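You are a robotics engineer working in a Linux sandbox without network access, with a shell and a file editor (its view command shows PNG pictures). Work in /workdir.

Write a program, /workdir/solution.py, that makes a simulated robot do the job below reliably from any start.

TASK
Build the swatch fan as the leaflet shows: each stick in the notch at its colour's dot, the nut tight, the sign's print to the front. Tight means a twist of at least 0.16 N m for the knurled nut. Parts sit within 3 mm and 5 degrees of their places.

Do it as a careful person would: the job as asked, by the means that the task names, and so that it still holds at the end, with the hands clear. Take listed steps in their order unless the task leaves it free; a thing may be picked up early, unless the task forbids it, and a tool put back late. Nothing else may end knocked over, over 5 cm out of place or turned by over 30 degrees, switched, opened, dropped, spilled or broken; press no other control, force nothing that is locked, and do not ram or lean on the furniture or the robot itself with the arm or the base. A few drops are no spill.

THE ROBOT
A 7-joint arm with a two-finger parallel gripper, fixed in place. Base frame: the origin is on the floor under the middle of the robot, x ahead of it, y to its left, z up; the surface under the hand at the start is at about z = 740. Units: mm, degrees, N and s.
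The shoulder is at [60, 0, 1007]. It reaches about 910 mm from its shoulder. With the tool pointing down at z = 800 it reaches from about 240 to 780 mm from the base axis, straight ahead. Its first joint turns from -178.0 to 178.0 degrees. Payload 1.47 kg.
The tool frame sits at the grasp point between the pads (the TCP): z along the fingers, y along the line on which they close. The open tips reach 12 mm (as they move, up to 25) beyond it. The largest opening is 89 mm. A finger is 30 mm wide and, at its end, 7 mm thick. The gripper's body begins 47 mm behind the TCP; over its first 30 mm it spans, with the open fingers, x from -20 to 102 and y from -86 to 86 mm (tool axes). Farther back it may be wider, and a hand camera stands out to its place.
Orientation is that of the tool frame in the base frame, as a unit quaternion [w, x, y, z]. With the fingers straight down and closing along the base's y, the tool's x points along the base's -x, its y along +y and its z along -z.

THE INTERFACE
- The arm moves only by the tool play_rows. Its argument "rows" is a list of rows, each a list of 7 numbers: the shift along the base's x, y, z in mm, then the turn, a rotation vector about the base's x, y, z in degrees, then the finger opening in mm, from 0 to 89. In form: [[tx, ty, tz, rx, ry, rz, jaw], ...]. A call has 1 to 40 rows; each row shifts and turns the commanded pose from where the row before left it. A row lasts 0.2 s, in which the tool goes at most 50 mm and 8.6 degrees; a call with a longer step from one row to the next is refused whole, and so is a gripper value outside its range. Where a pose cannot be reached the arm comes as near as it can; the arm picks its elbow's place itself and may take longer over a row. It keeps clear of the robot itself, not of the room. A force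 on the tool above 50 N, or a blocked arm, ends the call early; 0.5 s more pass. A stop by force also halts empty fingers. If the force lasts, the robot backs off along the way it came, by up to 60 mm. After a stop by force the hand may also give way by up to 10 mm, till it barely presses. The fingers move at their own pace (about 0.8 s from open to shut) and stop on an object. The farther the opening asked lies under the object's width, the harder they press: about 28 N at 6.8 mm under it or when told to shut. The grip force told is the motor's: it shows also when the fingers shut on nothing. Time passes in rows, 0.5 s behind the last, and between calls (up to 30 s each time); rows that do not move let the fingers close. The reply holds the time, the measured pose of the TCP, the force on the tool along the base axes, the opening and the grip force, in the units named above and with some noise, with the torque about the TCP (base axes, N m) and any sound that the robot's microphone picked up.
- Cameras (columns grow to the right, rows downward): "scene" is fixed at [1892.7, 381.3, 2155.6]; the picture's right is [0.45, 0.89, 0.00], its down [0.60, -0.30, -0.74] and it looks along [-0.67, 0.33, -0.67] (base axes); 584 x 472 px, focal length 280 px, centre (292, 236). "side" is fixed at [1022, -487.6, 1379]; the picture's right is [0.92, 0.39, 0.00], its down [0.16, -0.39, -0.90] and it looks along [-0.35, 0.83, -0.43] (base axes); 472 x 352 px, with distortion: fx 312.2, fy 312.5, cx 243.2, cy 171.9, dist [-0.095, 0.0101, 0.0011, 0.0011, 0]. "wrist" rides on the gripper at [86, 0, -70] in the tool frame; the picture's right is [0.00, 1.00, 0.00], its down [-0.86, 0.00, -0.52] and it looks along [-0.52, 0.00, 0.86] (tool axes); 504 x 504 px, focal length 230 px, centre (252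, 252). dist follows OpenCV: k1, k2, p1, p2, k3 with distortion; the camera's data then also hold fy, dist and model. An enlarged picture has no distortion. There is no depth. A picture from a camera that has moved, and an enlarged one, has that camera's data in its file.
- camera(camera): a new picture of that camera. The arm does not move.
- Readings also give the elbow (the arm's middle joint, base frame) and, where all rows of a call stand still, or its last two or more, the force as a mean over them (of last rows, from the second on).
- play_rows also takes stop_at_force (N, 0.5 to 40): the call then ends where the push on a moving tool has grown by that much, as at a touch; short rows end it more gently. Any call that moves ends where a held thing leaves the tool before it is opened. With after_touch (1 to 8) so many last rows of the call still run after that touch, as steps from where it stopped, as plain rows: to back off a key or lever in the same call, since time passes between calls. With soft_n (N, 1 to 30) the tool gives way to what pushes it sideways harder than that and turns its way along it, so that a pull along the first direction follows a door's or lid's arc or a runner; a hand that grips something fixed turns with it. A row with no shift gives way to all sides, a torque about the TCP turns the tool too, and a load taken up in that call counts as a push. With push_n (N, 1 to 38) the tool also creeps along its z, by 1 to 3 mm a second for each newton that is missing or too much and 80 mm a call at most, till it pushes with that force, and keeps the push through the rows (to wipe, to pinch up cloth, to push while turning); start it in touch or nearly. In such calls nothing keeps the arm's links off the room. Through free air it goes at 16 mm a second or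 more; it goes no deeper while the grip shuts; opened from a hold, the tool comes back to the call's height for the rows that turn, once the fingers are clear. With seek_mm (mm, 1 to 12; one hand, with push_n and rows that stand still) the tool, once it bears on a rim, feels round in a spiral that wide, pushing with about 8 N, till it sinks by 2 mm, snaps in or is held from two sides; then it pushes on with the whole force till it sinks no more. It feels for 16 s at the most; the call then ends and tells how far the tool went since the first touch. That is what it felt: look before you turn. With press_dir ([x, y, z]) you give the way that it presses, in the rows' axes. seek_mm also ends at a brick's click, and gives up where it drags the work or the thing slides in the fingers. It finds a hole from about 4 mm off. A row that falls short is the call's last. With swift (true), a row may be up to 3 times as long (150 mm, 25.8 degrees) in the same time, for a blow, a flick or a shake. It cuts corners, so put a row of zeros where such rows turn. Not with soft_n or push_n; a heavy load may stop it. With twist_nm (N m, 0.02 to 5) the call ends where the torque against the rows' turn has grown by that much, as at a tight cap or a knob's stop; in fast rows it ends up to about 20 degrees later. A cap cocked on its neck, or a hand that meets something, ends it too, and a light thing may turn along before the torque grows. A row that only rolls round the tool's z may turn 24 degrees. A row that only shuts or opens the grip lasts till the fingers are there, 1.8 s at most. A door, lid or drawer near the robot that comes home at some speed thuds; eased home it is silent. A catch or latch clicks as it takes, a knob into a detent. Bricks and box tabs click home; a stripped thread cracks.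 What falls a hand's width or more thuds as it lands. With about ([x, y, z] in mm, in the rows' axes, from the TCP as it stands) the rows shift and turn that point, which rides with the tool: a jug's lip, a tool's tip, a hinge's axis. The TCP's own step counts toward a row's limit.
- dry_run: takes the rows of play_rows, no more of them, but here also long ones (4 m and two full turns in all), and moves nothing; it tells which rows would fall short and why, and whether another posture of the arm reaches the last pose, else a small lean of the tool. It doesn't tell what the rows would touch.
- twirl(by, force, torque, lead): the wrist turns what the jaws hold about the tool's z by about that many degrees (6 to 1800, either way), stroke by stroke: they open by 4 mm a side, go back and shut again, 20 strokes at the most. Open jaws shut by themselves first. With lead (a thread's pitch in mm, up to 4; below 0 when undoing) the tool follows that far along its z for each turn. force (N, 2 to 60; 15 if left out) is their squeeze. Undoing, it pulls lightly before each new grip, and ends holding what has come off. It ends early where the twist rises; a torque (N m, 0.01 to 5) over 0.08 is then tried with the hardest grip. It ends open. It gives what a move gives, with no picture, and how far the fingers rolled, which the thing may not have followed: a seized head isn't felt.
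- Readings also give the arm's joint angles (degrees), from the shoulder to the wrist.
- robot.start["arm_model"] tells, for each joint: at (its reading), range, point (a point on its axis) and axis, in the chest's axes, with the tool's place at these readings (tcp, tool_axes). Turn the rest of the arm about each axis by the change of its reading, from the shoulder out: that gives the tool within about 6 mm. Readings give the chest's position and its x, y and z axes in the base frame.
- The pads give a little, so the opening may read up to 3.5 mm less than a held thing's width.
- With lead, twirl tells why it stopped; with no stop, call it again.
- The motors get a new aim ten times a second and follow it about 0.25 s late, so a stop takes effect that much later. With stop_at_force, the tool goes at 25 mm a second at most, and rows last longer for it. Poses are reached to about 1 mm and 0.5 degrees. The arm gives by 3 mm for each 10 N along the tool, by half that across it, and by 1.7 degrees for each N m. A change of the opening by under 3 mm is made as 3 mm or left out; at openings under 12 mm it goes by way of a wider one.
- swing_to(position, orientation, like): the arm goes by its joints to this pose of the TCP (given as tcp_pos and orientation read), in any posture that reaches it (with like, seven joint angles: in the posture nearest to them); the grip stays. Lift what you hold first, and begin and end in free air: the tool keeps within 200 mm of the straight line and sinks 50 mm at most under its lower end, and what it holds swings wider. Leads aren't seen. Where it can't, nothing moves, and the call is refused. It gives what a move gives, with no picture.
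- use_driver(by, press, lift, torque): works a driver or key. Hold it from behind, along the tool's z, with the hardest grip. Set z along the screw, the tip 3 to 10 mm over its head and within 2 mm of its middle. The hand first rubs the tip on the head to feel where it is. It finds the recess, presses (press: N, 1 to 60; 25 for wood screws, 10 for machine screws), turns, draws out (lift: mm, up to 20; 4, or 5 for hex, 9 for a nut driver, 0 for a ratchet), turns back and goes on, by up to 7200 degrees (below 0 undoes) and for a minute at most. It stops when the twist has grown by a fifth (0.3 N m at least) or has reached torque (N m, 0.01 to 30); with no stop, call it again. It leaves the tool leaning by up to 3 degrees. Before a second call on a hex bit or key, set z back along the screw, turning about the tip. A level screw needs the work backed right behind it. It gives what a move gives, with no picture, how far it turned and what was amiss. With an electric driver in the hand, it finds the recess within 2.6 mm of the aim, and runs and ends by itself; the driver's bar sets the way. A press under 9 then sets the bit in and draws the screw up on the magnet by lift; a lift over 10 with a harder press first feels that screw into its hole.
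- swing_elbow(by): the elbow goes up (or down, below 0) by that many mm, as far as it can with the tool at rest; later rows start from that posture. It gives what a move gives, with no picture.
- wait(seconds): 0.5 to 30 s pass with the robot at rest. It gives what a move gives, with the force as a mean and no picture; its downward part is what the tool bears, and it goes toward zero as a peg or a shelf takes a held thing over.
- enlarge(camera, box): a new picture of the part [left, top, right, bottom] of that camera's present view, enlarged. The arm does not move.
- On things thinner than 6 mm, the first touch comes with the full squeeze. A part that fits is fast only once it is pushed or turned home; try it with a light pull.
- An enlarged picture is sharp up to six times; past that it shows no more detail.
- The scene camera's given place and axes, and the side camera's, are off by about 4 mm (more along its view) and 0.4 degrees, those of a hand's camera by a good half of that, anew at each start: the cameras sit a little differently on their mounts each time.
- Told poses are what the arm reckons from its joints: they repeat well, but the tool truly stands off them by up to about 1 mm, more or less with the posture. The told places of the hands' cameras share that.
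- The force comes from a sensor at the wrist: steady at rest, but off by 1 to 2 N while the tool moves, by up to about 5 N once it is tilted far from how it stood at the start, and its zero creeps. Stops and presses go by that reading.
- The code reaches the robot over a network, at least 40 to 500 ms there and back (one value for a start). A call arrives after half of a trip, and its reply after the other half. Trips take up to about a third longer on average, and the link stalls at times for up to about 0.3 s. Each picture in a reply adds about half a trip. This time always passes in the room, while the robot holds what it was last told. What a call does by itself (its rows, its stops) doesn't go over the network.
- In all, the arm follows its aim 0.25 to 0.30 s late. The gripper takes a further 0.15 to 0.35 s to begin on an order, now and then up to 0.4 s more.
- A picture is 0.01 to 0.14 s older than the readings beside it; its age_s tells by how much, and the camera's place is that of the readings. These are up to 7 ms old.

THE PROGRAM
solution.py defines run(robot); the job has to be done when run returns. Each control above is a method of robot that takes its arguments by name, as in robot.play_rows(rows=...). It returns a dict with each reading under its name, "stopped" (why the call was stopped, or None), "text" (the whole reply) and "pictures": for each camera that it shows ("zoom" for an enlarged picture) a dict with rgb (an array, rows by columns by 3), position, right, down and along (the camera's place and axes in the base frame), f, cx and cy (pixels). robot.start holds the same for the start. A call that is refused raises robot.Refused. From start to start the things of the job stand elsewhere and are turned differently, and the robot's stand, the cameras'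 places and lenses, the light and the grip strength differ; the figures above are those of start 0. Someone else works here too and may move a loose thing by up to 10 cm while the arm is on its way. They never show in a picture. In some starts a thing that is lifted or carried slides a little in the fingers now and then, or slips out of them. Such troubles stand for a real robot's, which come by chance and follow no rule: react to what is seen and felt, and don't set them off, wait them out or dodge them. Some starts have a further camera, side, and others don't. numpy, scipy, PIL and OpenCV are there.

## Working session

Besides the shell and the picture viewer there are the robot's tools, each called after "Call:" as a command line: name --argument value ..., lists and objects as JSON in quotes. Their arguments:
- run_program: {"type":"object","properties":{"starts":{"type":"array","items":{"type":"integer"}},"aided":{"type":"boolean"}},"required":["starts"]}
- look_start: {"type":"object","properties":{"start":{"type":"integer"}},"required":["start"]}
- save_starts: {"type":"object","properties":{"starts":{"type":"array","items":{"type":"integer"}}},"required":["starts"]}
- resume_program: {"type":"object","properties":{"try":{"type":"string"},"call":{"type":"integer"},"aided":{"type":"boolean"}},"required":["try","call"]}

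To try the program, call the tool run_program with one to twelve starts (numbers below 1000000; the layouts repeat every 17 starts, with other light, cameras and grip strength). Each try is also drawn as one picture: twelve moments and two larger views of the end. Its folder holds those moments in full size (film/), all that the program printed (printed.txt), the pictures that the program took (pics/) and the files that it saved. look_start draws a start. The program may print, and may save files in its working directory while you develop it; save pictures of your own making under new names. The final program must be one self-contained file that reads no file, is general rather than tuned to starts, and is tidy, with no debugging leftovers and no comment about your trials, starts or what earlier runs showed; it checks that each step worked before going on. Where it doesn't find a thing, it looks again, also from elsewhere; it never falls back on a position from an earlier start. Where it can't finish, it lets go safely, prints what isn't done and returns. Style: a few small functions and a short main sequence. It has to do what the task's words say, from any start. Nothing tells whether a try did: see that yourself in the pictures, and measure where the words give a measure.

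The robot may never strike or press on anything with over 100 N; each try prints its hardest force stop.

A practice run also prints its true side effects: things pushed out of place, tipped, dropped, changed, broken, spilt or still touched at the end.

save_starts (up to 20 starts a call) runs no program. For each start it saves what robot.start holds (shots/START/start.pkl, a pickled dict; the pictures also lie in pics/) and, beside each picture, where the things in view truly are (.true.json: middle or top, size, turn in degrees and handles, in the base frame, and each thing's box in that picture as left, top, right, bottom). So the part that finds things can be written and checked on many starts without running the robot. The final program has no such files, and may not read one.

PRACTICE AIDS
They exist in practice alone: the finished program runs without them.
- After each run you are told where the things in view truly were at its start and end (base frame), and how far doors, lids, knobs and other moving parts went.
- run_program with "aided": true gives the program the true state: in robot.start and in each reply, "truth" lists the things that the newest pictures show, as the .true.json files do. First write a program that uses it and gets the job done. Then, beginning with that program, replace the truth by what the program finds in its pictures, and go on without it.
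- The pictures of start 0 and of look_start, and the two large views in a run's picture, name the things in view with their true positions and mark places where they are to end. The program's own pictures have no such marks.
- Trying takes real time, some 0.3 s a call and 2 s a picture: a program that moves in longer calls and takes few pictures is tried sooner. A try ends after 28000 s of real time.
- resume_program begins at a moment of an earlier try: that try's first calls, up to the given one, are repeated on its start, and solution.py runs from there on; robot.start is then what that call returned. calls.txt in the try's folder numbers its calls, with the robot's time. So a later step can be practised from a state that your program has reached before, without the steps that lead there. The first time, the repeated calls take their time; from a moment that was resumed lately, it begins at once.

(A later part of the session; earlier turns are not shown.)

```bash
cd /workdir && cat src/d_view.py src/e_kinds.py
```

```text
# ------------------------------------------------------------------ pictures

class View:
    """An undistorted picture, the part of it that is clear of the gripper, and the camera's place."""

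    def __init__(self, rgb, focal, centre, told, mount, clear):
        self.rgb, self.focal, self.centre, self.told, self.mount, self.clear = rgb, focal, centre, told, mount, clear

    @property
    def pose(self):
        """The camera's place, set right by the error of its mount."""
        return self.told @ frame(self.mount[:3], self.mount[3:]) if self.mount.any() else self.told

    def pixels(self, points, pose=None):
        pose = self.pose if pose is None else pose
        local = (points - pose[:3, 3]) @ pose[:3, :3]
        return local[..., :2] / np.maximum(local[..., 2:], 1) * self.focal + self.centre

    def on_plane(self, pixels, z):
        pose, flat = self.pose, (np.asarray(pixels, float) - self.centre) / self.focal
        rays = flat @ pose[:3, :2].T + pose[:3, 2]
        return pose[:3, 3] + rays * (z - pose[2, 3]) / np.minimum(rays[..., 2:], -0.05)

    def scale(self, point):
        """Pixels to the mm at a point."""
        return self.focal / max((point - self.pose[:3, 3]) @ self.pose[:3, 2], 1)

    def from_above(self, z, step):
        """The picture as a camera at the same place would see it straight down, at step mm a pixel on the plane z."""
        eye, (rows, columns) = self.pose[:3, 3], self.clear.shape
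        corners = self.on_plane([(0, 0), (columns, 0), (0, rows), (columns, rows)], z)
        (left, near), (right, far) = np.clip([corners.min(0), corners.max(0)], eye - 450, eye + 450)[:, :2]
        x, y = np.meshgrid(np.arange(left, right + step, step), np.arange(far, near - step, -step))
        pixels = self.pixels(np.dstack([x, y, np.full_like(x, z)]))
        smooth = cv2.GaussianBlur(np.float32(self.rgb), (0, 0), max(0.3, 0.4 * step * self.scale(corners.mean(0))))
        clear = cv2.erode(sample(self.clear, pixels), np.ones((5, 5)))
        clear[0, 0] = 1
        return View(sample(smooth, pixels, cv2.BORDER_REPLICATE), (eye[2] - z) / step, np.array([eye[0] - left, far - eye[1]]) / step,
                    frame(eye, (180, 0, 0)), np.zeros(6), clear)

    def outline(self, rows, poses):
        """Where the rows of a shape fall in the picture, and the unit normals of the edges there."""
        points = rows[:, :3] @ np.swapaxes(poses[..., :3, :3], -1, -2) + poses[..., None, :3, 3]
        pixels = self.pixels(points)
        way = self.pixels(points + 0.1 * rows[:, 3:6] @ np.swapaxes(poses[..., :3, :3], -1, -2)) - pixels
        return pixels, way[..., ::-1] * (1, -1) / (np.linalg.norm(way, axis=-1, keepdims=True) + 1e-9)

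    def colour(self, points, percent=50):
        return np.percentile(sample(self.rgb, self.pixels(points)[None])[0], percent, axis=0)

    def busy(self, points):
        """The share of some points that lie on edges."""
        return np.linalg.norm(sample(edges_in(self).lines, self.pixels(points)[None]), axis=2).mean()

    def shows(self, points):
        return sample(self.clear, self.pixels(np.reshape(points, (1, -1, 3)))).all()


Edges = namedtuple("Edges", "power lines grain")        # lines: the power scaled to at most 1; grain: that of the noise


@lru_cache(maxsize=8)
def edges_in(view):
    """The slopes of a picture at doubled angles, which makes light-dark the same as dark-light."""
    smooth = cv2.GaussianBlur(np.float32(view.rgb), (0, 0), 0.9)
    square = ((cv2.Sobel(smooth, cv2.CV_32F, 1, 0) + 1j * cv2.Sobel(smooth, cv2.CV_32F, 0, 1)) ** 2).sum(2)
    power, grain = np.float32(np.dstack([square.real, square.imag])), 8 * np.median(abs(square[view.clear > 0])) + 60
    return Edges(power, power * np.float32(view.clear / (abs(square) + grain))[..., None], grain)


def sample(image, pixels, border=cv2.BORDER_CONSTANT):
    return cv2.remap(image, np.clip(pixels, -99, 9999).astype(np.float32), None, cv2.INTER_LINEAR, borderMode=border)


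def doubled(normals):
    return np.stack([normals[..., 0] ** 2 - normals[..., 1] ** 2, 2 * normals[..., 0] * normals[..., 1]], -1)


def hand_boxes(jaw):
    """The room that the gripper takes, as lowest and highest corners in the tool frame."""
    half = jaw / 2
    finger = [((-12, half, 10), (12, half + 8, TIP)), ((-16, half, -5), (16, half + 14, 10)),
              ((-18, half, -15), (18, half + 22, -5)), ((-20, half, -47), (20, half + 44, -15))]
    mirrored = [((low[0], -high[1], low[2]), (high[0], -low[1], high[2])) for low, high in finger]
    return np.array(finger + mirrored + [((-25, -86, -200), (110, 86, -47))], float)


def view_of(picture, hand, jaw, mount):
    """A view of the hand camera in which the gripper is masked out."""
    told = frame(picture["position"])
    told[:3, :3] = Rotation.from_matrix(np.array([picture["right"], picture["down"], picture["along"]]).T).as_matrix()
    focal, centre = picture["f"], np.array([picture["cx"], picture["cy"]]) - 0.5
    clear = np.zeros(picture["rgb"].shape[:2], np.uint8)
    clear[2:int(np.clip(centre[1] + 0.64 * focal, 3, len(clear) - 2)), 2:-2] = 1
    for box in hand_boxes(jaw)[:-1]:
        corners = carry(np.linalg.inv(told @ frame(mount[:3], mount[3:])) @ hand, list(product(*(box + [[-1], [1]]).T)))
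        cv2.fillConvexPoly(clear, cv2.convexHull((corners[:, :2] / corners[:, 2:] * focal + centre).astype(np.int32)), 0)
    clear[0, 0] = 1
    return View(np.ascontiguousarray(picture["rgb"], np.uint8), focal, centre, told, mount, clear)


# ------------------------------------------------------------------ matching

def matches(above, shape, rests, count):
    """The places at which a shape, lying in one of the rest poses, agrees best with a view from above."""
    best, which = np.zeros(above.clear.shape, np.float32), np.zeros(above.clear.shape, int)
    anchors = [carry(rest, np.average(shape[:, :3], 0, shape[:, 12])) for rest in rests]
    border, block = 60, 110 if np.ptp(shape[:, 2]) else 999       # a tall shape looks different from block to block
    lines = cv2.copyMakeBorder(edges_in(above).lines, *[border] * 4, cv2.BORDER_CONSTANT)
    for top, left in product(range(0, best.shape[0], block), range(0, best.shape[1], block)):
        area = np.s_[top:top + block, left:left + block]
        rows, columns = best[area].shape
        middle = np.array([left + columns // 2, top + rows // 2])
        for index, (rest, anchor) in enumerate(zip(rests, anchors) if above.clear[area].sum() > 20 else ()):
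            pose = shifted(rest, *(above.on_plane(middle, anchor[2]) - anchor))
            sight = above.told[:3, 3] - pose[:3, 3]
            if sight @ pose[:3, 2] < 0.25 * np.linalg.norm(sight):
                continue
            edges = visible(shape, pose, above.told[:3, 3])
            pixels, normals = above.outline(edges, pose)
            offsets = np.clip(np.rint(pixels - middle), -border, border).astype(int)
            (x, y), (width, height) = offsets.min(0), np.ptp(offsets, axis=0) + 1
            stamp = np.zeros((height, width, 2), np.float32)
            np.add.at(stamp, (offsets[:, 1] - y, offsets[:, 0] - x), doubled(normals) * edges[:, 12:] / edges[:, 12].sum())
            window = lines[top + border + y:, left + border + x:][:rows + height - 1, :columns + width - 1]
            score = cv2.matchTemplate(np.ascontiguousarray(window), stamp, cv2.TM_CCORR)
            which[area][score > best[area]] = index
            best[area] = np.maximum(best[area], score)
    peaks = sorted(np.argwhere((best == maximum_filter(best, 11)) & (best > 0.3)), key=lambda peak: -best[tuple(peak)])
    found = [(above.on_plane(peak[::-1], anchors[which[tuple(peak)]][2]), which[tuple(peak)]) for peak in peaks[:count]]
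    return [(place, shifted(rests[index], *(place - anchors[index]))) for place, index in found]


def best_turn(above, shape, pose, pivot, spins, pitches=(0,)):
    """The pose spun about the vertical and pitched about its y so that the shape agrees best with a view, and how well."""
    pitched = [level(-pivot) @ pose @ frame(turn=(0, pitch, 0)) for pitch in pitches]
    poses = (np.array([level(pivot, spin) for spin in spins])[:, None] @ pitched).reshape(-1, 4, 4)
    edges = shape[shape[:, 11] > 0]
    pixels, normals = above.outline(edges, poses)
    scores = (sample(edges_in(above).lines, pixels) * doubled(normals)).sum(2) @ edges[:, 12] / edges[:, 12].sum()
    return poses[scores.argmax()], scores.max()


def trace(view, shape, pose, reach):
    """For each edge point in sight: its row, the picture's likeliest edge near it, the normal and the edge's strength."""
    edges = visible(shape, pose, view.pose[:3, 3])
    pixels, normals = view.outline(edges, pose)
    seen = sample(view.clear, pixels[None])[0] > 0
    seen[0] = True
    edges, pixels, normals = edges[seen], pixels[seen], normals[seen]
    span = max(reach * view.scale(pose[:3, 3]), 1.5)
    steps = np.arange(-np.ceil(span) - 1, np.ceil(span) + 1.1, 0.5)
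    power = (sample(edges_in(view).power, pixels[:, None] + steps[:, None] * normals[:, None]) * doubled(normals)[:, None]).sum(2).clip(0)
    crest = (power[:, 2:-2] > power[:, 1:-3]) & (power[:, 2:-2] >= power[:, 3:-1])
    strength = crest * power[:, 2:-2] / (power[:, 2:-2] + edges_in(view).grain)
    each, pick = np.arange(len(edges)), (strength * np.exp(-(steps[2:-2] / span) ** 2)).argmax(1)
    before, peak, after = (np.sqrt(power[each, pick + shift]) for shift in (0, 2, 4))
    offsets = steps[pick + 2] + np.clip((after - before) / np.maximum(4 * peak - 2 * before - 2 * after, 1e-6), -0.5, 0.5)
    return edges, pixels + offsets[:, None] * normals, normals, strength[each, pick]


def fit(views, shape, pose, slack, reach=2.0, mount_slack=(0,) * 6):
    """Lays a shape over its edges in some views, and gives its pose and the share of its edges that are there.

    slack tells how far each shift and turn in the thing's frame may be off; mount_slack does so for the camera's mount.
    """
    slack, mount = np.r_[slack, mount_slack].astype(float), views[0].mount.copy()
    free = np.flatnonzero(slack)

    def unpack(shares):
        change = np.zeros(12)
        change[free] = shares * slack[free]
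        return pose @ frame(change[:3], change[3:6]), mount + change[6:]

    def misses(shares):
        thing, camera = unpack(shares)
        return np.concatenate([((view.pixels(carry(thing, edges[:, :3]), view.told @ frame(camera[:3], camera[3:])) - spots) * normals).sum(1)
                               for view, (edges, spots, normals, _) in zip(views, traces)])

    shares = np.zeros(len(free))
    for span in np.geomspace(reach, 0.25, 5):
        traces = [trace(view, shape, unpack(shares)[0], span) for view in views]
        scales = np.concatenate([np.full(len(found[0]), view.scale(pose[:3, 3])) for view, found in zip(views, traces)])
        weights, strengths = np.concatenate([found[0][:, 12] for found in traces]), np.concatenate([found[3] for found in traces])
        miss = misses(shares)
        slopes = np.array([misses(shares + 1e-3 * unit) - miss for unit in np.eye(len(free))]).T * 1e3
        step = np.zeros(len(free))
        for _ in range(5):
            trust = 10 * weights * strengths ** 2 / (0.3 + 0.04 * scales) ** 2 / (1 + ((miss + slopes @ step) / (0.3 + span * scales / 3)) ** 2) ** 2
            step = -np.linalg.solve(slopes.T * trust @ slopes + np.eye(len(free)), slopes.T * trust @ miss + shares)
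        shares += step
        views[0].mount[:] = unpack(shares)[1]
    there = strengths * (abs(misses(shares)) < 0.8 + 0.12 * scales)
    expected = sum(visible(shape, pose, view.pose[:3, 3])[:, 12].sum() for view in views)
    return unpack(shares)[0], weights @ there / max(weights.sum(), 0.7 * expected)


# ------------------------------------------------------------------ things
# shape: all its edges; mark: those that are looked for first; top: the likely height of its origin above the
# table; size: how far it reaches from its middle; width and height: what the fingers take; bite: how far
# below its top their tips go.

class Kind(namedtuple("Kind", "name shape mark top middle size width height bite")):
    def __eq__(self, other):
        return self is other


def ring_kind(name, radius, bore, height, top, bite, boss=0):
    shape = ring_shape(radius, bore, height - boss)
    return Kind(name, shape, shape, top, (0, 0, -height / 2), radius + 4, 2 * radius, height, bite)


COLLAR = ring_kind("collar", 11, 3.5, 12, top=16, bite=6)
DISC = ring_kind("cover disc", 18, 3.5, 5, top=21, bite=6)
WASHER = ring_kind("washer", 9, 3.4, 1.8, top=21, bite=6)
NUT = ring_kind("nut", 12.9, 3.2, 14, top=21, bite=10, boss=4)
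RINGS, ROLLERS = (COLLAR, DISC, WASHER, NUT), (COLLAR, NUT)
STICK = Kind("stick", stick_shape(136), rim(np.vstack([arc(9), arc(3.5)])), 20.8, (63, 0, 0), 78, 10, 4, 5.5)
SIGN = Kind("sign", sign_shape(), sign_shape()[sign_shape()[:, 2] == 0], 42, (0, 0, -15), 55, 4, 34, 15)
STAND = Kind("stand", stand_shape(), rim(arc(7, dot_place(5)[:2])), PLATE, (0, 0, 0), 125, 0, 0, 0)


def slack_of(kind, strewn):
    """How far a first guess at a thing's pose may be off: its shifts and turns."""
    tilt = 10 if strewn and kind is not SIGN else 1
    return 4, 4, 2 if kind is SIGN else 4 if strewn else 10, tilt, tilt, 0 if kind in RINGS else 4


def guesses(view, kind, z, strewn):
    """Poses in which a thing with its top near the height z may be what a view shows."""
    above = view.from_above(z, 1.0)
    rests = [level((0, 0, z), yaw) for yaw in (np.arange(0, 180, 2.5) if kind is SIGN else (0,))]
    if strewn and kind in ROLLERS:
        rests += [level((0, 0, z), yaw) @ frame(turn=(0, tilt, 0)) for tilt in (25, 45, 67, 90) for yaw in range(0, 360, 20)]
    for place, pose in matches(above, kind.mark, rests, 25 if kind in (STICK, STAND) else 12):
        score = 1
        if kind not in RINGS:
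            pose, score = best_turn(above, kind.shape, pose, place, np.arange(-2, 2.1, 0.5) if kind is SIGN else np.arange(360))
        if strewn and kind is STICK and score > 0.2:
            pose, score = best_turn(above, kind.shape, pose, place, np.arange(-15, 16), np.arange(-32, 33, 4))
        if score > 0.3:
            yield pose


def find(view, kind, table, strewn=False):
    """What in a view may be a thing of that kind, as shares of edges and poses; a strewn one may lie askew and at any height."""
    tops = (kind.top,) if not strewn else (13, 45) if kind in ROLLERS else (5, 22, 40, 57, 72)
    slack = slack_of(kind, strewn)
    found = [fit([view], kind.shape, guess, slack) for top in tops for guess in guesses(view, kind, table + top, strewn)]
    if kind is STAND and found:             # one dot passes for the next, and the height is only roughly known
        best = max(found, key=lambda result: result[1])[0]
        sight = view.pose[:3, 3] - best[:3, 3]
        found += [fit([view], kind.shape, shifted(best, *(sight * rise / sight[2])) @ level((0, 0, 0), notch_angle(0) - notch_angle(dots)), slack)
                  for dots in range(-2, 3) for rise in (-7, -3.5, 0, 3.5, 7)]
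    if kind in RINGS:
        found = [(pose, share * grey_with_bore(view, kind, pose) if askew(pose) and kind in ROLLERS
                  else share - 0.5 * view.busy(circle_on(pose, kind.width / 4 + 1.7))) for pose, share in found]
    return [(share, pose) for pose, share in found]


def circle_on(pose, radius):
    return carry(pose, np.c_[arc(radius)[:, :2], np.zeros(40)])


def grey_with_bore(view, kind, pose):
    face, bore = view.colour(circle_on(pose, kind.width / 4 + 1.7)), view.colour(circle_on(pose, 1.2))
    return np.ptp(face) < 0.25 * face.mean() and bore.mean() < 0.7 * face.mean()


def tint(view, pose, spots, white):
    """The colour at some spots of a thing, glare left out, as logarithms of its share of the white at others."""
    return np.log((view.colour(carry(pose, spots), 30) + 10) / (view.colour(carry(pose, white)) + 10))


def dot_tint(views, stand, number):
    dot = dot_place(number)
    spots, white = dot + list(product((-3, 0, 3), (-3, 0, 3), (0,))), np.outer((0.8, 0.82, 0.84), dot)
    seen = [tint(view, stand, spots, white) for view in views if view.shows(carry(stand, spots))]
    if not seen:
        raise Trouble("a dot of the stand is hidden")
    return np.median(seen, axis=0)


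def notch_for(view, stick, tints):
    """The number of the dot that has a stick's colour, or None where that is not to be seen."""
    paint = list(product(range(62, 98, 3), (-1.5, 1.5), (0,))) + list(product(range(108, 131, 3), (-3, 0, 3), (2,)))
    white = list(product(range(6, 22, 2), (-2, 2), (0,)))
    if not view.shows(carry(stick, paint + white)):
        return None
    gaps = tints - tint(view, stick, paint, white)
    return int(np.linalg.norm(gaps - 0.7 * gaps.mean(1, keepdims=True), axis=1).argmin())
```

```bash
cd /workdir && cat src/f_bench.py src/g_stand.py
```

```text
# ------------------------------------------------------------------ looking

Sighting = namedtuple("Sighting", "share pose view notch")


class Bench:
    """The arm, its camera, and what that has seen on the table."""

    def __init__(self, robot):
        self.robot, self.arm = robot, Arm(robot)
        self.mount, self.table, self.stand, self.tints = np.zeros(6), TABLE, None, None
        self.lens = robot.start["pictures"]["wrist"]
        self.camera = np.linalg.inv(self.arm.pose) @ view_of(self.lens, self.arm.pose, 89, self.mount).told
        self.views, self.read, self.sightings, self.sweeps = [], defaultdict(int), defaultdict(list), 0
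        self.misses, self.emptied = defaultdict(list), []       # places, each with the number of views taken till then
        self.held, self.last_place, self.shunned, self.free_places, self.fanned = None, None, [], [], 0

    @property
    def travel(self):
        """The TCP's height at which the fingers, and what they hold, pass over the post."""
        return self.table + PLATE + POST + TIP + 16

    def picture(self, middle, side):
        """An enlarged square of the hand camera's view."""
        whole = np.array(self.lens["rgb"].shape[1::-1])
        side = np.clip(side, whole.min() / 6, whole.min())
        corner = np.clip(middle - side / 2, 0, whole - side)
        reply = self.robot.enlarge(camera="wrist", box=[int(edge) for edge in (*corner, *(corner.astype(int) + int(side)))])
        return view_of(reply["pictures"]["zoom"], self.arm.pose, max(self.arm.reading["grip_width"], 0), self.mount)

    def look(self, place, size):
        """A picture of what lies within size mm of a place."""
        local = carry(np.linalg.inv(self.arm.pose @ self.camera), circle_on(frame(place), size))
        pixels = local[:, :2] / np.maximum(local[:, 2:], 1) * self.lens["f"] + (self.lens["cx"], self.lens["cy"])
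        pixels = np.clip(pixels, 0, self.lens["rgb"].shape[1::-1])
        return self.picture((pixels.min(0) + pixels.max(0)) / 2, np.ptp(pixels, axis=0).max())

    def rise_to_look(self, height):
        self.arm.rise(self.table + height)
        if not self.held:
            self.arm.grip(0)

    def sweep(self):
        """Takes pictures of all the table within reach, from other places each time."""
        self.rise_to_look(300)
        side, leans = 0.6 * self.lens["rgb"].shape[1], (-3, 31)
        for heading in ((-40, 0, 40, 80), (100, 60, 20, -20, -60), (-50, -10, 30, 70))[self.sweeps % 3]:
            place = carry(level(self.arm.shoulder, heading), (430 - 40 * (self.sweeps % 3), 0, 0))
            for lean in leans:
                self.arm.swing(hand_at((*place[:2], self.table + 300), heading + 180, lean))
                self.views += [self.picture(np.array([column, 0]), side) for column in (0, 2 * side)]
            leans = leans[::-1]
        self.sweeps += 1

    def look_over(self, place):
        """Takes a picture of the surroundings of a place from high up."""
        self.rise_to_look(175)
        heading, reach = bearing(place - self.arm.shoulder), np.clip(apart(place, self.arm.shoulder) - 80, 220, 560)
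        spot = carry(level(self.arm.shoulder, heading), (reach, 0, 0))
        self.arm.swing(hand_at((*spot[:2], self.table + 250), heading + 180, 10))
        self.views.append(self.look((*place[:2], self.table + 15), 190))

    def spot(self, view, kind, strewn=False):
        """The things of a kind that lie loose in a view, best first."""
        found = [Sighting(share, pose, view, notch_for(view, pose, self.tints) if kind is STICK else None)
                 for share, pose in find(view, kind, self.table, strewn) if share > 0.3 and self.lies_loose(view, kind, pose)]
        return sorted(found, key=lambda sighting: -sighting.share)

    def lies_loose(self, view, kind, pose):
        """Whether a thing at that pose lies on the table or the stand, and is not one that is already built in."""
        if kind is STAND:
            return True
        post, local = self.stand[:3, 3], np.linalg.inv(self.stand) @ pose
        threaded = apart(view.on_plane(view.pixels(pose[:3, 3]), post[2] + SEAT + 4 * self.fanned), post) < 8
        notched = any(abs(bearing(local[:3, 0]) - notch_angle(number)) < 5 for number in range(self.fanned))
        highest = 85 if apart(pose[:3, 3], post) < 220 else 32
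        return (-8 < pose[2, 3] - self.table - kind.height < highest and np.linalg.norm(pose[:2, 3]) > 240
                and not (threaded and (notched or kind is not STICK)))

    def worth(self, kind, sighting):
        """A sighting's share: less where closer looks found nothing or a stick's eye may be meant, none if it is out of date."""
        missed, emptied = ([count for place, count in notes if apart(place, sighting.pose[:3, 3]) < 15]
                           for notes in (self.misses[kind.name, sighting.notch], self.emptied))
        if max(missed + emptied, default=0) > self.views.index(sighting.view):
            return 0
        eye = kind in RINGS and any(stick.share > 0.6 and apart(stick.pose[:3, 3], sighting.pose[:3, 3]) < 15
                                    for stick in self.sighted(STICK))
        return sighting.share - 0.15 * len(missed) - 0.25 * eye - 0.03 * askew(sighting.pose)

    def sighted(self, kind, strewn=False):
        """The sightings of a kind in all the views so far."""
        for view in self.views[self.read[kind.name, strewn]:]:
            self.sightings[kind.name] += self.spot(view, kind, strewn)
        self.read[kind.name, strewn] = len(self.views)
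        return self.sightings[kind.name]

    def likeliest(self, kind, notch=None):
        """The best sighting of a thing in the views so far, or None."""
        for strewn in (False,) if kind in (STAND, SIGN) else (False, True):
            options = [(self.worth(kind, sighting), sighting) for sighting in self.sighted(kind, strewn) if sighting.notch == notch]
            worth, best = max(options, key=lambda option: option[0], default=(0, None))
            if worth > (0.7 if kind in ROLLERS else 0.58):
                break
        return best if worth > 0.45 else None

    def note_miss(self, kind, sighting):
        self.misses[kind.name, sighting.notch].append((sighting.pose[:3, 3], len(self.views)))


# ------------------------------------------------------------------ the stand

def over_post(bench, stand, roll, height):
    return hand_at((*stand[:2, 3], bench.travel + height), bench.arm.outward(stand) + 180 + roll)


def upright(pose):
    return level(pose[:3, 3], bearing(pose[:3, 0]))


def find_stand(bench):
    """Finds the stand in the overviews, and makes sure of it from close above."""
    for _ in range(6):
        sighting = bench.likeliest(STAND)
        if sighting is None:
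            bench.sweep()
            continue
        bench.arm.swing(over_post(bench, sighting.pose, 0, 70))
        found = bench.spot(bench.look(sighting.pose[:3, 3], 150), STAND)
        log('stand', sighting.share, np.array([f.share for f in found[:3]]))  #DEV
        if found and found[0].share > 0.55 - 0.015 * bench.fanned:
            return upright(found[0].pose)
        bench.note_miss(STAND, sighting)
        bench.look_over(sighting.pose[:3, 3])
    raise Trouble("the stand is not to be found")


def feel_post(bench):
    """How much higher the post's top is than it seems, from a light touch with one fingertip."""
    arm = bench.arm
    error = arm.feel(hand_at(carry(bench.stand, (0, 0, POST + TIP)), bearing(arm.pose[:3, 1]) - 90) @ frame((0, 4.5, 0)), 9)
    arm.rise(bench.travel)
    if abs(error) > 7.5:
        raise Trouble("the fingers do not feel its post")
    return error


def measure_stand(bench):
    """Looks at the stand from four sides and feels for its post, which also sets the camera's mount right."""
    bench.mount[:] = 0
    bench.stand, views, poses = find_stand(bench), [], []
    bench.last_place = bench.stand[:3, 3]
    for roll, height in ((-135, 50), (-45, 15), (45, 50), (135, 15)):
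        bench.arm.swing(over_post(bench, bench.stand, roll, height))
        views.append(bench.look(bench.stand[:3, 3], 105))
        found = bench.spot(views[-1], STAND)
        if not found or found[0].share < 0.45 or apart(found[0].pose[:3, 3], bench.stand[:3, 3]) > 20:
            bench.emptied.append((bench.stand[:3, 3], len(bench.views)))
            raise Trouble("it is no longer where it was seen")
        poses.append(found[0].pose)
    middle = np.mean([pose[:3, 3] for pose in poses], axis=0)
    bench.mount[:3] += np.mean([(middle - pose[:3, 3]) @ view.told[:3, :3] for view, pose in zip(views, poses)], axis=0)
    mount_slack = (3, 3, 3, 0.3, 0.3, 0.3)
    bench.stand, share = fit(views, STAND.shape, level(middle, bearing(poses[-1][:3, 0])), (3, 3, 2, 0, 0, 1), 2.0, mount_slack)
    log('calib', share, bench.stand[:3, 3], bearing(bench.stand[:3, 0]), bench.mount)  #DEV
    if share < 0.5:
        raise Trouble("the views of it do not agree")
    error = feel_post(bench)
    bench.mount[:3] += error * views[0].told[2, :3]
    bench.stand, share = fit(views, STAND.shape, shifted(bench.stand, z=error), (1, 1, 0, 0, 0, 1), 1.0, mount_slack)
    bench.table = bench.stand[2, 3] - PLATE
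    bench.tints = np.array([dot_tint(views, bench.stand, number) for number in range(12)])
    log('calib', share, bench.stand[:3, 3], bearing(bench.stand[:3, 0]), bench.mount, [(fit([v], STAND.shape, bench.stand, (2, 2, 1, 0, 0, 1), 1.0)[0] - bench.stand)[:3, 3].round(2).tolist() for v in views])  #DEV


def check_stand(bench, middle):
    """Measures the stand again from where the hand is, so that the arm's own errors drop out; False if it had moved."""
    pose, share = fit([bench.look(carry(bench.stand, middle), 95)], STAND.shape, bench.stand, (1.5, 1.5, 0, 0, 0, 1), 1.5)
    log('  stand', round(share, 2), pose[:3, 3] - bench.stand[:3, 3], round(bearing(pose[:3, 0]) - bearing(bench.stand[:3, 0]), 2))  #DEV
    if share > 0.45 - 0.017 * bench.fanned:
        bench.stand = pose
        return True
    bench.emptied.append((bench.stand[:3, 3], len(bench.views)))
    bench.look_over(bench.stand[:3, 3])
    found = find_stand(bench)
    bench.stand = shifted(found, z=bench.stand[2, 3] - found[2, 3])
    return False


def obstacles(bench):
    """Points on the stand: its post, plate, slot and notches, and the sticks that it holds."""
    points = [(0, 0, z) for z in range(10, int(POST) + 1, 10)] + [(x, y, -3) for x in (-110, -55, 0, 55, 110) for y in (-72, 0)]
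    points += [(x, SLOT_Y + y, SLOT_RIM - 3) for x in range(-50, 51, 10) for y in (-7, 7)]
    for number in range(12):
        seat = level((0, 0, SEAT + 4 * number), notch_angle(number))
        points += list(carry(seat, list(product((81, 95), (-8, 8), (6,)))))
        if number < bench.fanned:
            points += list(carry(seat, list(product(range(-8, 137, 12), (-5, 5), (0,)))))
    return carry(bench.stand, points)


def blocked(points, hand, jaw):
    """How many of some points the gripper would come near."""
    local, boxes = carry(np.linalg.inv(hand), points)[:, None], hand_boxes(jaw)
    return int(((local > boxes[:, 0] - 2) & (local < boxes[:, 1] + 2)).all(2).any(1).sum())
```

```bash
cd /workdir && cat src/h_take.py
```

```text
# ------------------------------------------------------------------ taking things

Held = namedtuple("Held", "kind grip source plain")     # grip: its pose in the tool frame; plain: fit to be mounted


def opening(kind):
    return kind.width + 12


def hover(bench, hand, extra=0.0):
    """The pose back along the fingers from which the hand may travel."""
    return hand @ frame((0, 0, (bench.travel + extra - hand[2, 3]) / hand[2, 2]))


def grasps(kind, pose):
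    """The ways to take a thing: the hand's pose, its lean, what speaks against it, and whether the thing can be mounted so."""
    tipped = kind in RINGS and askew(pose)
    heading = bearing(-pose[:3, 2] if tipped else pose[:3, 0])
    turns = range(0, 360, 15) if kind in RINGS and not tipped else (0,) if tipped and slant(pose) < 80 else (0, 180)
    alongs = (52, 40, 64, 28, 76, 88) if kind is STICK else (0,)
    for (rank, along), turn, lean in product(enumerate(alongs), turns, (0, 12, 24, 34)):
        place = carry(pose, kind.middle) - (0, 0, 4) if tipped else carry(pose, (along, 0, 0)) - (0, 0, kind.bite)
        hand = hand_at(place + (0, 0, 3 * np.sin(np.radians(lean))), heading + turn, lean) @ frame((0, 0, -TIP))
        plain = kind is SIGN or not (lean or askew(pose) or (kind is STICK and (turn or rank > 1)))
        yield hand, lean, lean / 8 + rank / 3 + (not plain), plain


def grasp_for(bench, kind, sighting):
    """The best pose of the hand that takes a thing, and whether it can be mounted from there."""
    arm, pose, stand, options = bench.arm, sighting.pose, obstacles(bench), []
    above, far = sighting.view.from_above(carry(pose, kind.middle)[2], 1.0), apart(pose[:3, 3], arm.shoulder) > 520
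    sides = np.arange(2, 17, 2) + kind.width / 2
    fingertips, corners = list(product(range(-14, 15, 2), np.r_[sides, -sides], (TIP,))), ((0, 15, TIP), (0, -15, TIP), (100, 0, -47))
    for hand, lean, cost, plain in grasps(kind, pose):
        roll, hits = (bearing(hand[:3, 1]) - 90 - arm.outward(pose)) % 360 - 180, blocked(stand, hand, opening(kind))
        cost += abs(roll) / 900 + 0.5 * far * (not lean) * max(0, np.cos(np.radians(roll))) + 3 * (hits > 0) + hits / 10
        cost += sum((cdist(carry(hand, corners), carry(other, corners)) < 11).sum() for other in bench.shunned)
        if kind in RINGS or (kind is STICK and not on_rails(bench, pose)):
            cost += 3 * above.busy(carry(hand, fingertips))
        options.append((cost, hand, plain))
    for _, hand, plain in sorted(options, key=lambda option: option[0]):
        if all(arm.posture(goal) is not None for goal in (hand, hover(bench, hand))):
            return hand, plain
    return None, False


def quarter_turn(arm):
    """Rolls the hand by a quarter turn, toward the middle of the wrist's range."""
    arm.swing(arm.pose @ frame(turn=(0, 0, -90 if arm.joints[6] > 0 else 90)))


def print_forward(view, sign):
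    """The sign's pose so turned that its print looks along -y, from a view of one of its faces."""
    side = np.sign(carry(np.linalg.inv(sign), view.pose[:3, 3])[1])
    face = carry(sign, list(product(range(-36, 37), (2 * side,), range(-20, -5))))
    ink = np.mean(sample(view.rgb, view.pixels(face)[None])[0].sum(1) < 0.6 * view.colour(face, 80).sum())
    log('  ink', side, round(ink, 2))  #DEV
    return sign if (ink > 0.06) == (side < 0) else sign @ level((0, 0, 0), 180)


def on_rails(bench, stick):
    return -2 < stick[2, 3] - bench.table - STICK.top < 5 and slant(stick) < 2 and apart(stick[:3, 3], bench.stand[:3, 3]) > 115


def beyond_doubt(bench, kind, sighting):
    """Whether one view tells enough: the thing is plain to see, lies as it was laid out, and has given no trouble."""
    return (kind is not SIGN and bench.last_place is None and sighting.share > (0.78 if kind in ROLLERS else 0.7)
            and (kind is not STICK or on_rails(bench, sighting.pose)))


def sight(bench, kind, notch, middle):
    """A close look for a thing; where that leaves a doubt, it is also looked at from a second side."""
    views = [bench.look(middle, kind.size + 16)]
    found = [close for close in bench.spot(views[0], kind) if close.notch == notch]
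    if not (found and beyond_doubt(bench, kind, found[0])):
        quarter_turn(bench.arm)
        views.append(bench.look(middle, kind.size + 16))
        seen = [close for view in views for strewn in {False, kind is not SIGN} for close in bench.spot(view, kind, strewn)]
        fits = [fit(views, kind.shape, close.pose, slack_of(kind, True), reach) for close in seen if close.notch == notch for reach in (2, 5)]
        found = [Sighting(share, pose, views[0], notch) for pose, share in sorted(fits, key=lambda result: -result[1])]
    elif kind is STICK:
        eye = views[0].on_plane(views[0].pixels(found[0].pose[:3, 3]), bench.table + STICK.top)
        found = [found[0]._replace(pose=level(eye, bearing(found[0].pose[:3, 0])))]
    log('sight', kind.name, notch, middle, [(round(f.share, 2), f.pose[:3, 3], round(bearing(f.pose[:3, 0]), 1), round(slant(f.pose))) for f in found[:2]])  #DEV
    if not found or found[0].share < 0.55:
        bench.views += views
        return None
    return found[0]._replace(pose=upright(print_forward(views[1], found[0].pose))) if kind is SIGN else found[0]


def locate(bench, kind, notch):
    """Goes above a thing and sights it from close by; where it is not, it looks around and then all over."""
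    last_sweep = bench.sweeps + 2
    for _ in range(9):
        sighting = bench.likeliest(kind, notch)
        if sighting is None:
            if bench.sweeps == last_sweep:
                break
            bench.sweep()
            continue
        middle, (hand, _) = carry(sighting.pose, kind.middle), grasp_for(bench, kind, sighting)
        log('guess', round(sighting.share, 2), sighting.pose[:3, 3], round(slant(sighting.pose)), hand is not None)  #DEV
        if hand is None:
            bench.note_miss(kind, sighting)
            continue
        close = None
        try:
            bench.arm.swing(hover(bench, hand))
            bench.arm.grip(opening(kind))
            close = sight(bench, kind, notch, middle)
        finally:
            if not close:
                bench.note_miss(kind, sighting)
        if close:
            return close
        bench.look_over(middle)
    raise Trouble("it is not to be found within reach")


def holding(bench, kind):
    return max(kind.width - 4, 0.7) < bench.arm.reading["grip_width"] < kind.width + 1.5


def reach_down(bench, kind, hand):
    """Lowers the open fingers round a thing; False if a touch leaves them too high for a grip."""
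    arm = bench.arm
    if np.linalg.norm(turn_between(arm.pose, hand)) > 12:
        arm.swing(hover(bench, hand))
    arm.move(shifted(hand, z=kind.bite + 14), pace=5, touch=5)
    return arm.ease_to(hand) < kind.bite - min(kind.height / 3, 3)


def take(bench, kind, notch):
    """Finds a thing, grips it and lifts it."""
    arm, sighting = bench.arm, locate(bench, kind, notch)
    pose, (hand, plain) = sighting.pose, grasp_for(bench, kind, sighting)
    bench.last_place = pose[:3, 3]
    bench.emptied.append((pose[:3, 3], len(bench.views)))
    if hand is None:
        raise Trouble("it lies out of reach")
    if not reach_down(bench, kind, hand):
        bench.shunned.append(hand)
        raise Trouble("something is in the fingers' way")
    arm.grip(max(kind.width - 8, 0))
    if not holding(bench, kind):
        arm.grip(opening(kind))
        raise Trouble("the fingers missed it")
    if kind in RINGS and not askew(pose):
        pose = level(pose[:3, 3], bearing(hand[:3, 1]) - 90)
    grip = np.linalg.inv(arm.pose) @ pose
    grip[1, 3] = 0
    bench.held = Held(kind, grip, sighting._replace(pose=pose), plain)
    if kind is STICK and plain and on_rails(bench, pose):
        bench.free_places.append(pose)
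    if arm.move(shifted(arm.pose, z=16), pace=4):
        arm.move(hover(bench, arm.pose, max(kind.height - kind.bite, 0) + 40 * (not plain)))
    if not holding(bench, kind):
        raise Trouble("it slipped from the fingers")


def release(bench):
    """Opens the fingers a little, and draws them up."""
    arm, (kind, grip, _, _) = bench.arm, bench.held
    arm.grip(kind.width + 7)
    bench.last_place, bench.held = carry(arm.pose @ grip, kind.middle), None
    arm.move(shifted(arm.pose, z=12), pace=4)
    arm.rise(bench.travel)


def let_go(bench, hand):
    """Lowers what the hand holds till it reaches a pose or touches, and opens the fingers."""
    arm = bench.arm
    arm.swing(shifted(hand, z=bench.travel + 40 - hand[2, 3]))
    if arm.move(shifted(hand, z=16), pace=5, touch=5):
        arm.ease_to(hand, 1)
    release(bench)


def resting_hands(bench):
    """Poses of the hand that would set down what it holds, the best first; a ring on its side is tipped onto its face."""
    arm, (kind, grip, source, _) = bench.arm, bench.held
    if kind is SIGN:
        return [source.pose @ np.linalg.inv(grip)]
    if kind is STICK:
        places = sorted(bench.free_places, key=lambda place: apart(place[:3, 3], source.pose[:3, 3]))
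        places += [bench.stand @ level((97 * side, -33, 4), 90 + 90 * side) for side in (-1, 1)]
        hands = [place @ np.linalg.inv(grip) for place in places
                 if arm.posture(hand_at(carry(place, (60, 0, 20)), bearing(place[:3, 0]))) is not None]
    else:
        lean, hands = np.clip((np.degrees(np.arctan2(grip[0, 2], -grip[2, 2])) + 60) % 180 - 60, 0, 55), []
        for turn, x in product((0, 45, -45, 90, -90), (-76, 76)):
            spot = carry(bench.stand, (x, -36, kind.height / 2 - 2))
            hand = hand_at((0, 0, 0), bearing(spot - arm.shoulder) + 180 + turn, lean)
            hands.append(shifted(hand, *(spot - carry(hand @ grip, kind.middle))))
    return sorted(hands, key=lambda hand: blocked(obstacles(bench), shifted(hand, z=6), opening(kind)))


def set_aside(bench):
    """Puts what the hand holds where it can be taken plainly, and notes that as the place to look for it first."""
    kind, grip, source, _ = bench.held
    for hand in resting_hands(bench):
        if all(bench.arm.posture(pose) is not None for pose in (hand, shifted(hand, z=bench.travel + 40 - hand[2, 3]))):
            let_go(bench, hand)
            bench.look_over(bench.last_place)
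            bench.sightings[kind.name].append(Sighting(1.3, upright(hand @ grip), bench.views[-1], source.notch))
            return
    raise Trouble("there is no place to set it down")


def fetch(bench, kind, notch=None):
    """Takes a thing so that it can be mounted."""
    for _ in range(4):
        if not bench.held:
            take(bench, kind, notch)
        if bench.held.plain:
            return
        set_aside(bench)
    raise Trouble("it does not come to lie handily")


def measure_held(bench):
    """Sees how the thing sits in the fingers now."""
    arm, (kind, grip, _, _) = bench.arm, bench.held
    if not holding(bench, kind):
        raise Trouble("it slipped from the fingers")
    expected, shape = arm.pose @ grip, stick_shape(34) if kind is STICK else kind.shape
    if kind is SIGN:                # seen end on, it does not show how deep it sits
        view = bench.look(carry(expected, (30 * np.sign(grip[0, 0]), 0, -8)), 32)
        slack, others = (1.5, 0.7, 0, 0.3, 0.3, 0.3), ((0, 0), (0.8, 0), (-0.8, 0))
    else:
        view = bench.look(carry(expected, (6 if kind is STICK else 0, 0, 0)), kind.width / 2 + 18)
        slack, others = (2, 1, 2, 0, 2, 0.7 if kind is STICK else 0), ((0, 0), (0, -4))
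    fits = [fit([view], shape, expected @ frame((x, y, z)), slack, 1.5) for x in (0, -2, 2, -4, 4, -6, 6) for y, z in others]
    pose, _ = max(fits, key=lambda result: result[1] - 0.005 * np.linalg.norm(result[0] - expected))
    pose, share = fit([view], shape, pose, slack, 1.0)
    change = np.linalg.inv(expected) @ pose  #DEV
    log('  held', round(share, 2), change[:3, 3], turn_between(np.eye(4), change))  #DEV
    if share < 0.35:
        raise Trouble("it cannot be made out in the fingers")
    bench.held = bench.held._replace(grip=np.linalg.inv(arm.pose) @ pose)
```

```bash
cd /workdir && cat src/i_mount.py src/j_run.py src/z_main.py src/rec.py
```

```text
# ------------------------------------------------------------------ building

Part = namedtuple("Part", "name kind bottom notch")     # bottom: the height of its underside over the plate
STICKS = [Part(f"the {colour} stick", STICK, SEAT + 4 * notch, notch) for notch, colour in enumerate(COLOURS)]
STACK = [Part("the collar", COLLAR, 0, None), *STICKS, Part("the cover disc", DISC, 60, None),
         Part("the washer", WASHER, 65, None), Part("the nut", NUT, 74, None)]
NUT_DOWN = 67.2


def seat_of(bench, part, bottom):
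    """The pose of a part over its place, with its underside that high; a ring is turned as suits the wrist."""
    top = bottom + part.kind.height
    if part.kind is SIGN:
        return bench.stand @ frame((0, SLOT_Y, top))
    if part.kind is STICK:
        return bench.stand @ level((0, 0, top), notch_angle(part.notch))
    outward = bench.arm.outward(bench.stand) - bearing(bench.stand[:3, 0])
    return bench.stand @ level((0, 0, top), next(yaw for yaw in (90, 130, 50, 170, 10) if abs((yaw - outward) % 360 - 180) < 130))


def hand_for(bench, part, bottom):
    return seat_of(bench, part, bottom) @ np.linalg.inv(bench.held.grip)


def seated(bench, part):
    """Whether the camera sees a part in its place."""
    arm, kind, seat = bench.arm, part.kind, seat_of(bench, part, part.bottom)
    above = hand_at((*carry(seat, (52 if kind is STICK else 0, 0, 0))[:2], bench.travel), bearing(seat[:3, 0]))
    if np.linalg.norm((arm.pose - above)[:3, 3]) > 15:
        arm.swing(above)
    view = bench.look(carry(seat, kind.middle), kind.size + 10)
    shape = kind.shape[np.linalg.norm(kind.shape[:, :2], axis=1) > (12 if kind is STICK else 5)]    # the post hides a hole, and eyes look alike
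    fits = [fit([view], shape, seat @ frame((x, 0, 0)), (1, 1, 1, 1, 1, 0 if kind in RINGS else 2), 1.5) for x in (0, -0.8, 0.8)]
    pose, share = max(fits, key=lambda result: result[1])
    off = np.linalg.inv(seat) @ pose  #DEV
    log('  seated', round(share, 2), off[:3, 3], turn_between(np.eye(4), off), kind is STICK and notch_for(view, pose, bench.tints))  #DEV
    return share > 0.35 and np.linalg.norm((pose - seat)[:3, 3]) < 2.5 and np.linalg.norm(turn_between(seat, pose)) < 4


def onto_post(bench, part):
    """Brings the hole of what the hand holds over the post, and a little way down it."""
    arm = bench.arm
    for _ in range(4):
        if apart(arm.pose[:3, 3], hand_for(bench, part, POST)[:3, 3]) > 3 or arm.pose[2, 3] > bench.travel + 30:
            arm.swing(hand_for(bench, part, POST + 16))
        measure_held(bench)
        if not check_stand(bench, (0, -10, 0)):
            continue
        if arm.move(hand_for(bench, part, POST + 8), pace=4) and arm.move(hand_for(bench, part, POST + 3), pace=2.5):
            arm.move(hand_for(bench, part, POST - 6), pace=1, touch=2.5)
        reached = arm.pose[2, 3] - hand_for(bench, part, POST)[2, 3]
        log('  entry', round(reached, 1), arm.pose[:3, 3] - hand_for(bench, part, POST - 6)[:3, 3], arm.reading['force'])  #DEV
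        if reached < -3.5:
            return
        arm.move(shifted(arm.pose, z=16 - reached), pace=5)
    raise Trouble("its hole does not find the post")


def thread(bench, part):
    """Slides a part down the post, and lets it go when the fingertips or the part itself are just over its place."""
    arm, kind = bench.arm, part.kind
    fetch(bench, kind, part.notch)
    onto_post(bench, part)
    end = hand_for(bench, part, part.bottom + max(TIP - bench.held.grip[2, 3] - kind.height, 0) + 0.5)
    end[2, 3] = max(end[2, 3], bench.stand[2, 3] + POST - 47 + 2)          # the gripper's body stays over the post
    if arm.pose[2, 3] > end[2, 3] + 9:
        arm.move(shifted(end, z=8), pace=5, touch=6)
    left = arm.ease_to(end, 3)
    log('  down', arm.pose[:3, 3] - end[:3, 3], arm.reading['force'])  #DEV
    if holding(bench, kind) and left > 3.5:
        raise Trouble("it does not go down to its place")
    release(bench)


def before_slot(bench, part):
    """Holds the sign a little in front of its slot, and measures the stand from there."""
    arm = bench.arm
    for _ in range(3):
        if arm.pose[2, 3] > bench.travel - 10:
            arm.swing(hand_for(bench, part, POST + 16))
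        arm.move(shifted(hand_for(bench, part, SLOT_RIM + 22), *(-14 * bench.stand[:3, 1])), pace=5, touch=5)
        if check_stand(bench, (0, -40, 0)):
            return
    raise Trouble("the slot cannot be made out")


def feel_sign(bench, part):
    """Sets the sign lightly on the slot's front wall, which tells how deep it sits in the fingers."""
    arm = bench.arm
    lower = arm.feel(shifted(hand_for(bench, part, SLOT_RIM), *(-5.5 * bench.stand[:3, 1])), 12)
    log('  feel', round(lower, 1))  #DEV
    arm.move(shifted(arm.pose, z=8), pace=4)
    if lower < -6:
        raise Trouble("it does not meet the slot's wall")
    bench.held = bench.held._replace(grip=np.linalg.inv(arm.pose) @ shifted(arm.pose @ bench.held.grip, z=-lower))


def into_slot(bench, part):
    """Stands the sign in its slot; where it meets the rim, it tries a little farther along."""
    arm = bench.arm
    fetch(bench, SIGN)
    before_slot(bench, part)
    feel_sign(bench, part)
    for along in (0, 0, 1, -1, 0, 2, -2):
        before_slot(bench, part)
        measure_held(bench)
        for bottom, pace, touch in ((SLOT_RIM + 9, 4, 5), (SLOT_RIM + 3, 2.5, 5), (-1, 1, 3)):
            arm.move(shifted(hand_for(bench, part, bottom), *(along * bench.stand[:3, 0])), pace=pace, touch=touch)
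        left = arm.pose[2, 3] - hand_for(bench, part, 0)[2, 3]
        log('  slot', round(left, 1), arm.pose[:3, 3] - hand_for(bench, part, 0)[:3, 3], arm.reading['force'], arm.reading['torque'])  #DEV
        if left < 5:
            return release(bench)
        arm.move(shifted(arm.pose, z=8), pace=4)
    raise Trouble("it does not find the slot")


def build_in(bench, part):
    """Puts one part in its place, and makes sure that it is there."""
    dropped_there = bench.last_place is not None and not bench.held and apart(bench.last_place, carry(seat_of(bench, part, 0), part.kind.middle)) < 20
    if not (dropped_there and seated(bench, part)):
        (into_slot if part.kind is SIGN else thread)(bench, part)
        if not seated(bench, part):
            raise Trouble("it is not seen in its place")
    bench.fanned += part.kind is STICK


def tighten(bench, nut):
    """Turns the nut down the post till the wrist feels the twist, and sees that it has come down on the washer."""
    arm, tight = bench.arm, nut._replace(bottom=NUT_DOWN)
    bottom = next((bottom for bottom in (nut.bottom, nut.bottom - 3, NUT_DOWN) if seated(bench, nut._replace(bottom=bottom))), None)
    if bottom is None:
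        raise Trouble("the nut is not seen on the post")
    seat = seat_of(bench, nut, bottom)
    hand = hand_at(carry(seat, (0, 0, TIP - NUT.bite + 1)), bearing(seat[:3, 0]))
    arm.swing(hover(bench, hand))
    arm.grip(opening(NUT))
    if not reach_down(bench, NUT, hand):
        raise Trouble("something is in the fingers' way")
    for _ in range(5):
        arm.reading = bench.robot.twirl(by=1800, force=15, torque=TWIST, lead=1.0)
        if stop := arm.reading["stopped"]:
            break
    arm.grip(opening(NUT))
    arm.rise(bench.travel)
    if "torque asked for" not in str(stop):
        raise Trouble(stop or "the twist does not rise")
    if not seated(bench, tight):
        raise Trouble("the nut is not seen down on the washer")


# ------------------------------------------------------------------ the job

def recover(bench):
    """After a trouble: gets clear, sets down what the fingers still hold, and looks where that is now."""
    arm, held = bench.arm, bench.held
    if held and arm.reading["grip_width"] < arm.jaw + 0.7:
        bench.last_place, bench.held = carry(arm.pose @ held.grip, held.kind.middle), None
    arm.rise(bench.travel + 20)
    if bench.held and held.kind is not SIGN:
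        set_aside(bench)
    elif bench.last_place is not None and not bench.held:
        bench.look_over(bench.last_place)


def attempt(bench, name, step, *details):
    """Does a step, and begins it anew after a trouble; False if it never works."""
    bench.last_place, bench.shunned = None, []
    log('==', name)  #DEV
    for again in range(6):
        try:
            if again:
                recover(bench)
            step(bench, *details)
            checkpoint(bench, name)  #DEV
            return True
        except (Trouble, bench.robot.Refused) as trouble:
            print(f"Trouble with {name}: {trouble}")
            log('TROUBLE', name, trouble)  #DEV
    return False


def leave(bench):
    """Sets down what the hand still holds, and takes the open hand up and clear."""
    try:
        if bench.held:
            bench.arm.rise(bench.travel + 20)
            set_aside(bench)
    except (Trouble, bench.robot.Refused) as trouble:
        print(f"Trouble with setting a part down: {trouble}")
    bench.arm.rise(bench.travel + 80)
    if not bench.held:
        bench.arm.grip(89)


def run(robot):
    robot = Rec(robot)  #DEV
    bench = Bench(robot)
    steps = [("the stand", measure_stand), *[(part.name, build_in, part) for part in STACK],
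             ("tightening the nut", tighten, STACK[-1]), ("the sign", build_in, Part("the sign", SIGN, 0, None))]
    while steps and attempt(bench, *steps[0]):
        steps.pop(0)
    leave(bench)
    print("Not done: " + ", ".join(step[0] for step in steps) if steps else "The swatch fan is built.")


import pickle as _pk, time as _tm
_LOG=open('log.txt','w')
def log(*a): print(*a,file=_LOG,flush=True)
class Rec:
    def __init__(s,r):
        s.r=r; s.start=r.start; s.Refused=r.Refused; s.n=0; s.f=open('calls.pkl','wb'); s.t0=_tm.time(); s.dump('start',{},r.start)
    def dump(s,name,kw,out):
        o=dict(out); o['pictures']={}
        for k,v in out.get('pictures',{}).items():
            fn=f'p{s.n:04d}_{k}.png'; cv2.imwrite(fn,v['rgb'][:,:,::-1]); o['pictures'][k]={**{a:b for a,b in v.items() if a!='rgb'},'file':fn}
        _pk.dump((s.n,name,kw,o),s.f); s.f.flush()
    def __getattr__(s,name):
        def call(**kw):
            s.n+=1
            short={k:(v if k!='rows' else (len(v),np.round(np.sum(v,0)[:6],1).tolist(),v[-1][6])) for k,v in kw.items() if k not in('orientation','like','position','camera')}
            try: out=getattr(s.r,name)(**kw)
            except s.Refused as e: log(f'#{s.n}',name,kw if name=='swing_to' else short,'REFUSED',e); raise
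            s.dump(name,kw,out)
            if 'tcp_pos' in out:
                extra=[l for l in out['text'].split('\n') if l.split(':')[0] not in('time','tcp_pos','orientation','force','mean force','torque','grip_width','finger_force','joint angles','elbow','chest position','chest axes',"joints allow a turn about the tool's z of")]
                log(f'#{s.n}',f"{out['time']}s/{_tm.time()-s.t0:.0f}",name,short,out['tcp_pos'],[int(j) for j in out['joint angles']],'F',out['force'],'w',out['grip_width'],out['finger_force'],' | '.join(extra)[:400])
            else: log(f'#{s.n}',name,short)
            return out
        return call
def checkpoint(bench,name):
    _pk.dump({k:getattr(bench,k) for k in ('mount','table','stand','tints','free_places','emptied','fanned','sweeps')}|{'held':bench.held and (bench.held.kind.name,)+tuple(bench.held[1:]),'jaw':bench.arm.jaw,'ov':[v.n for v in bench.views]},open(f'ck{bench.robot.n}.pkl','wb')); log('==',name,'@',bench.robot.n)
_pic=Bench.picture
def _picture(s,*a):
    v=_pic(s,*a); v.n=s.robot.n; return v
Bench.picture=_picture
def restore(robot,d,n,state=None):
    d='/workdir/runs/'+d; cs=[]
    with open(d+'/calls.pkl','rb') as f:
        while True:
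            try: cs.append(_pk.load(f))
            except EOFError: break
    def pic(p): return dict(p,rgb=cv2.imread(d+'/'+p['file'])[:,:,::-1].copy())
    now=robot.wait(seconds=0.5); st=dict(cs[0][3]); st['pictures']={k:pic(v) for k,v in st['pictures'].items()}
    robot.start=st; b=Bench(robot)
    state=state or _pk.load(open(f'{d}/ck{n}.pkl','rb'))
    for k in ('mount','table','stand','tints','free_places','emptied','fanned','sweeps'): setattr(b,k,state.get(k,getattr(b,k)))
    for m,name,kw,o in cs:
        if 'tcp_pos' in o: b.arm.reading=o
        if m in state.get('ov',()): b.views.append(view_of(pic(o['pictures']['zoom']),b.arm.pose,max(b.arm.reading['grip_width'],0),b.mount)); b.views[-1].n=m
    b.arm.reading=now; b.arm.jaw=state['jaw']
    if state['held']: b.held=Held({k.name:k for k in (COLLAR,STICK,DISC,WASHER,NUT,SIGN)}[state['held'][0]],*state['held'][1:])
    return b
np.set_printoptions(precision=2,suppress=True,linewidth=170,legacy='1.25')
def snap(bench):
    if 'side' in bench.robot.start['pictures']:
        p=bench.robot.start['pictures']['side']; d=bench.arm.pose[:3,3]-p['position']; z=d@p['along']; u=d@p['right']/z*p['f']+p['cx']; v=d@p['down']/z*p['f']+p['cy']
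        try: bench.robot.enlarge(camera='side',box=[int(u-45),int(v-45),int(u+45),int(v+45)])
        except Exception as e: log(e)
```

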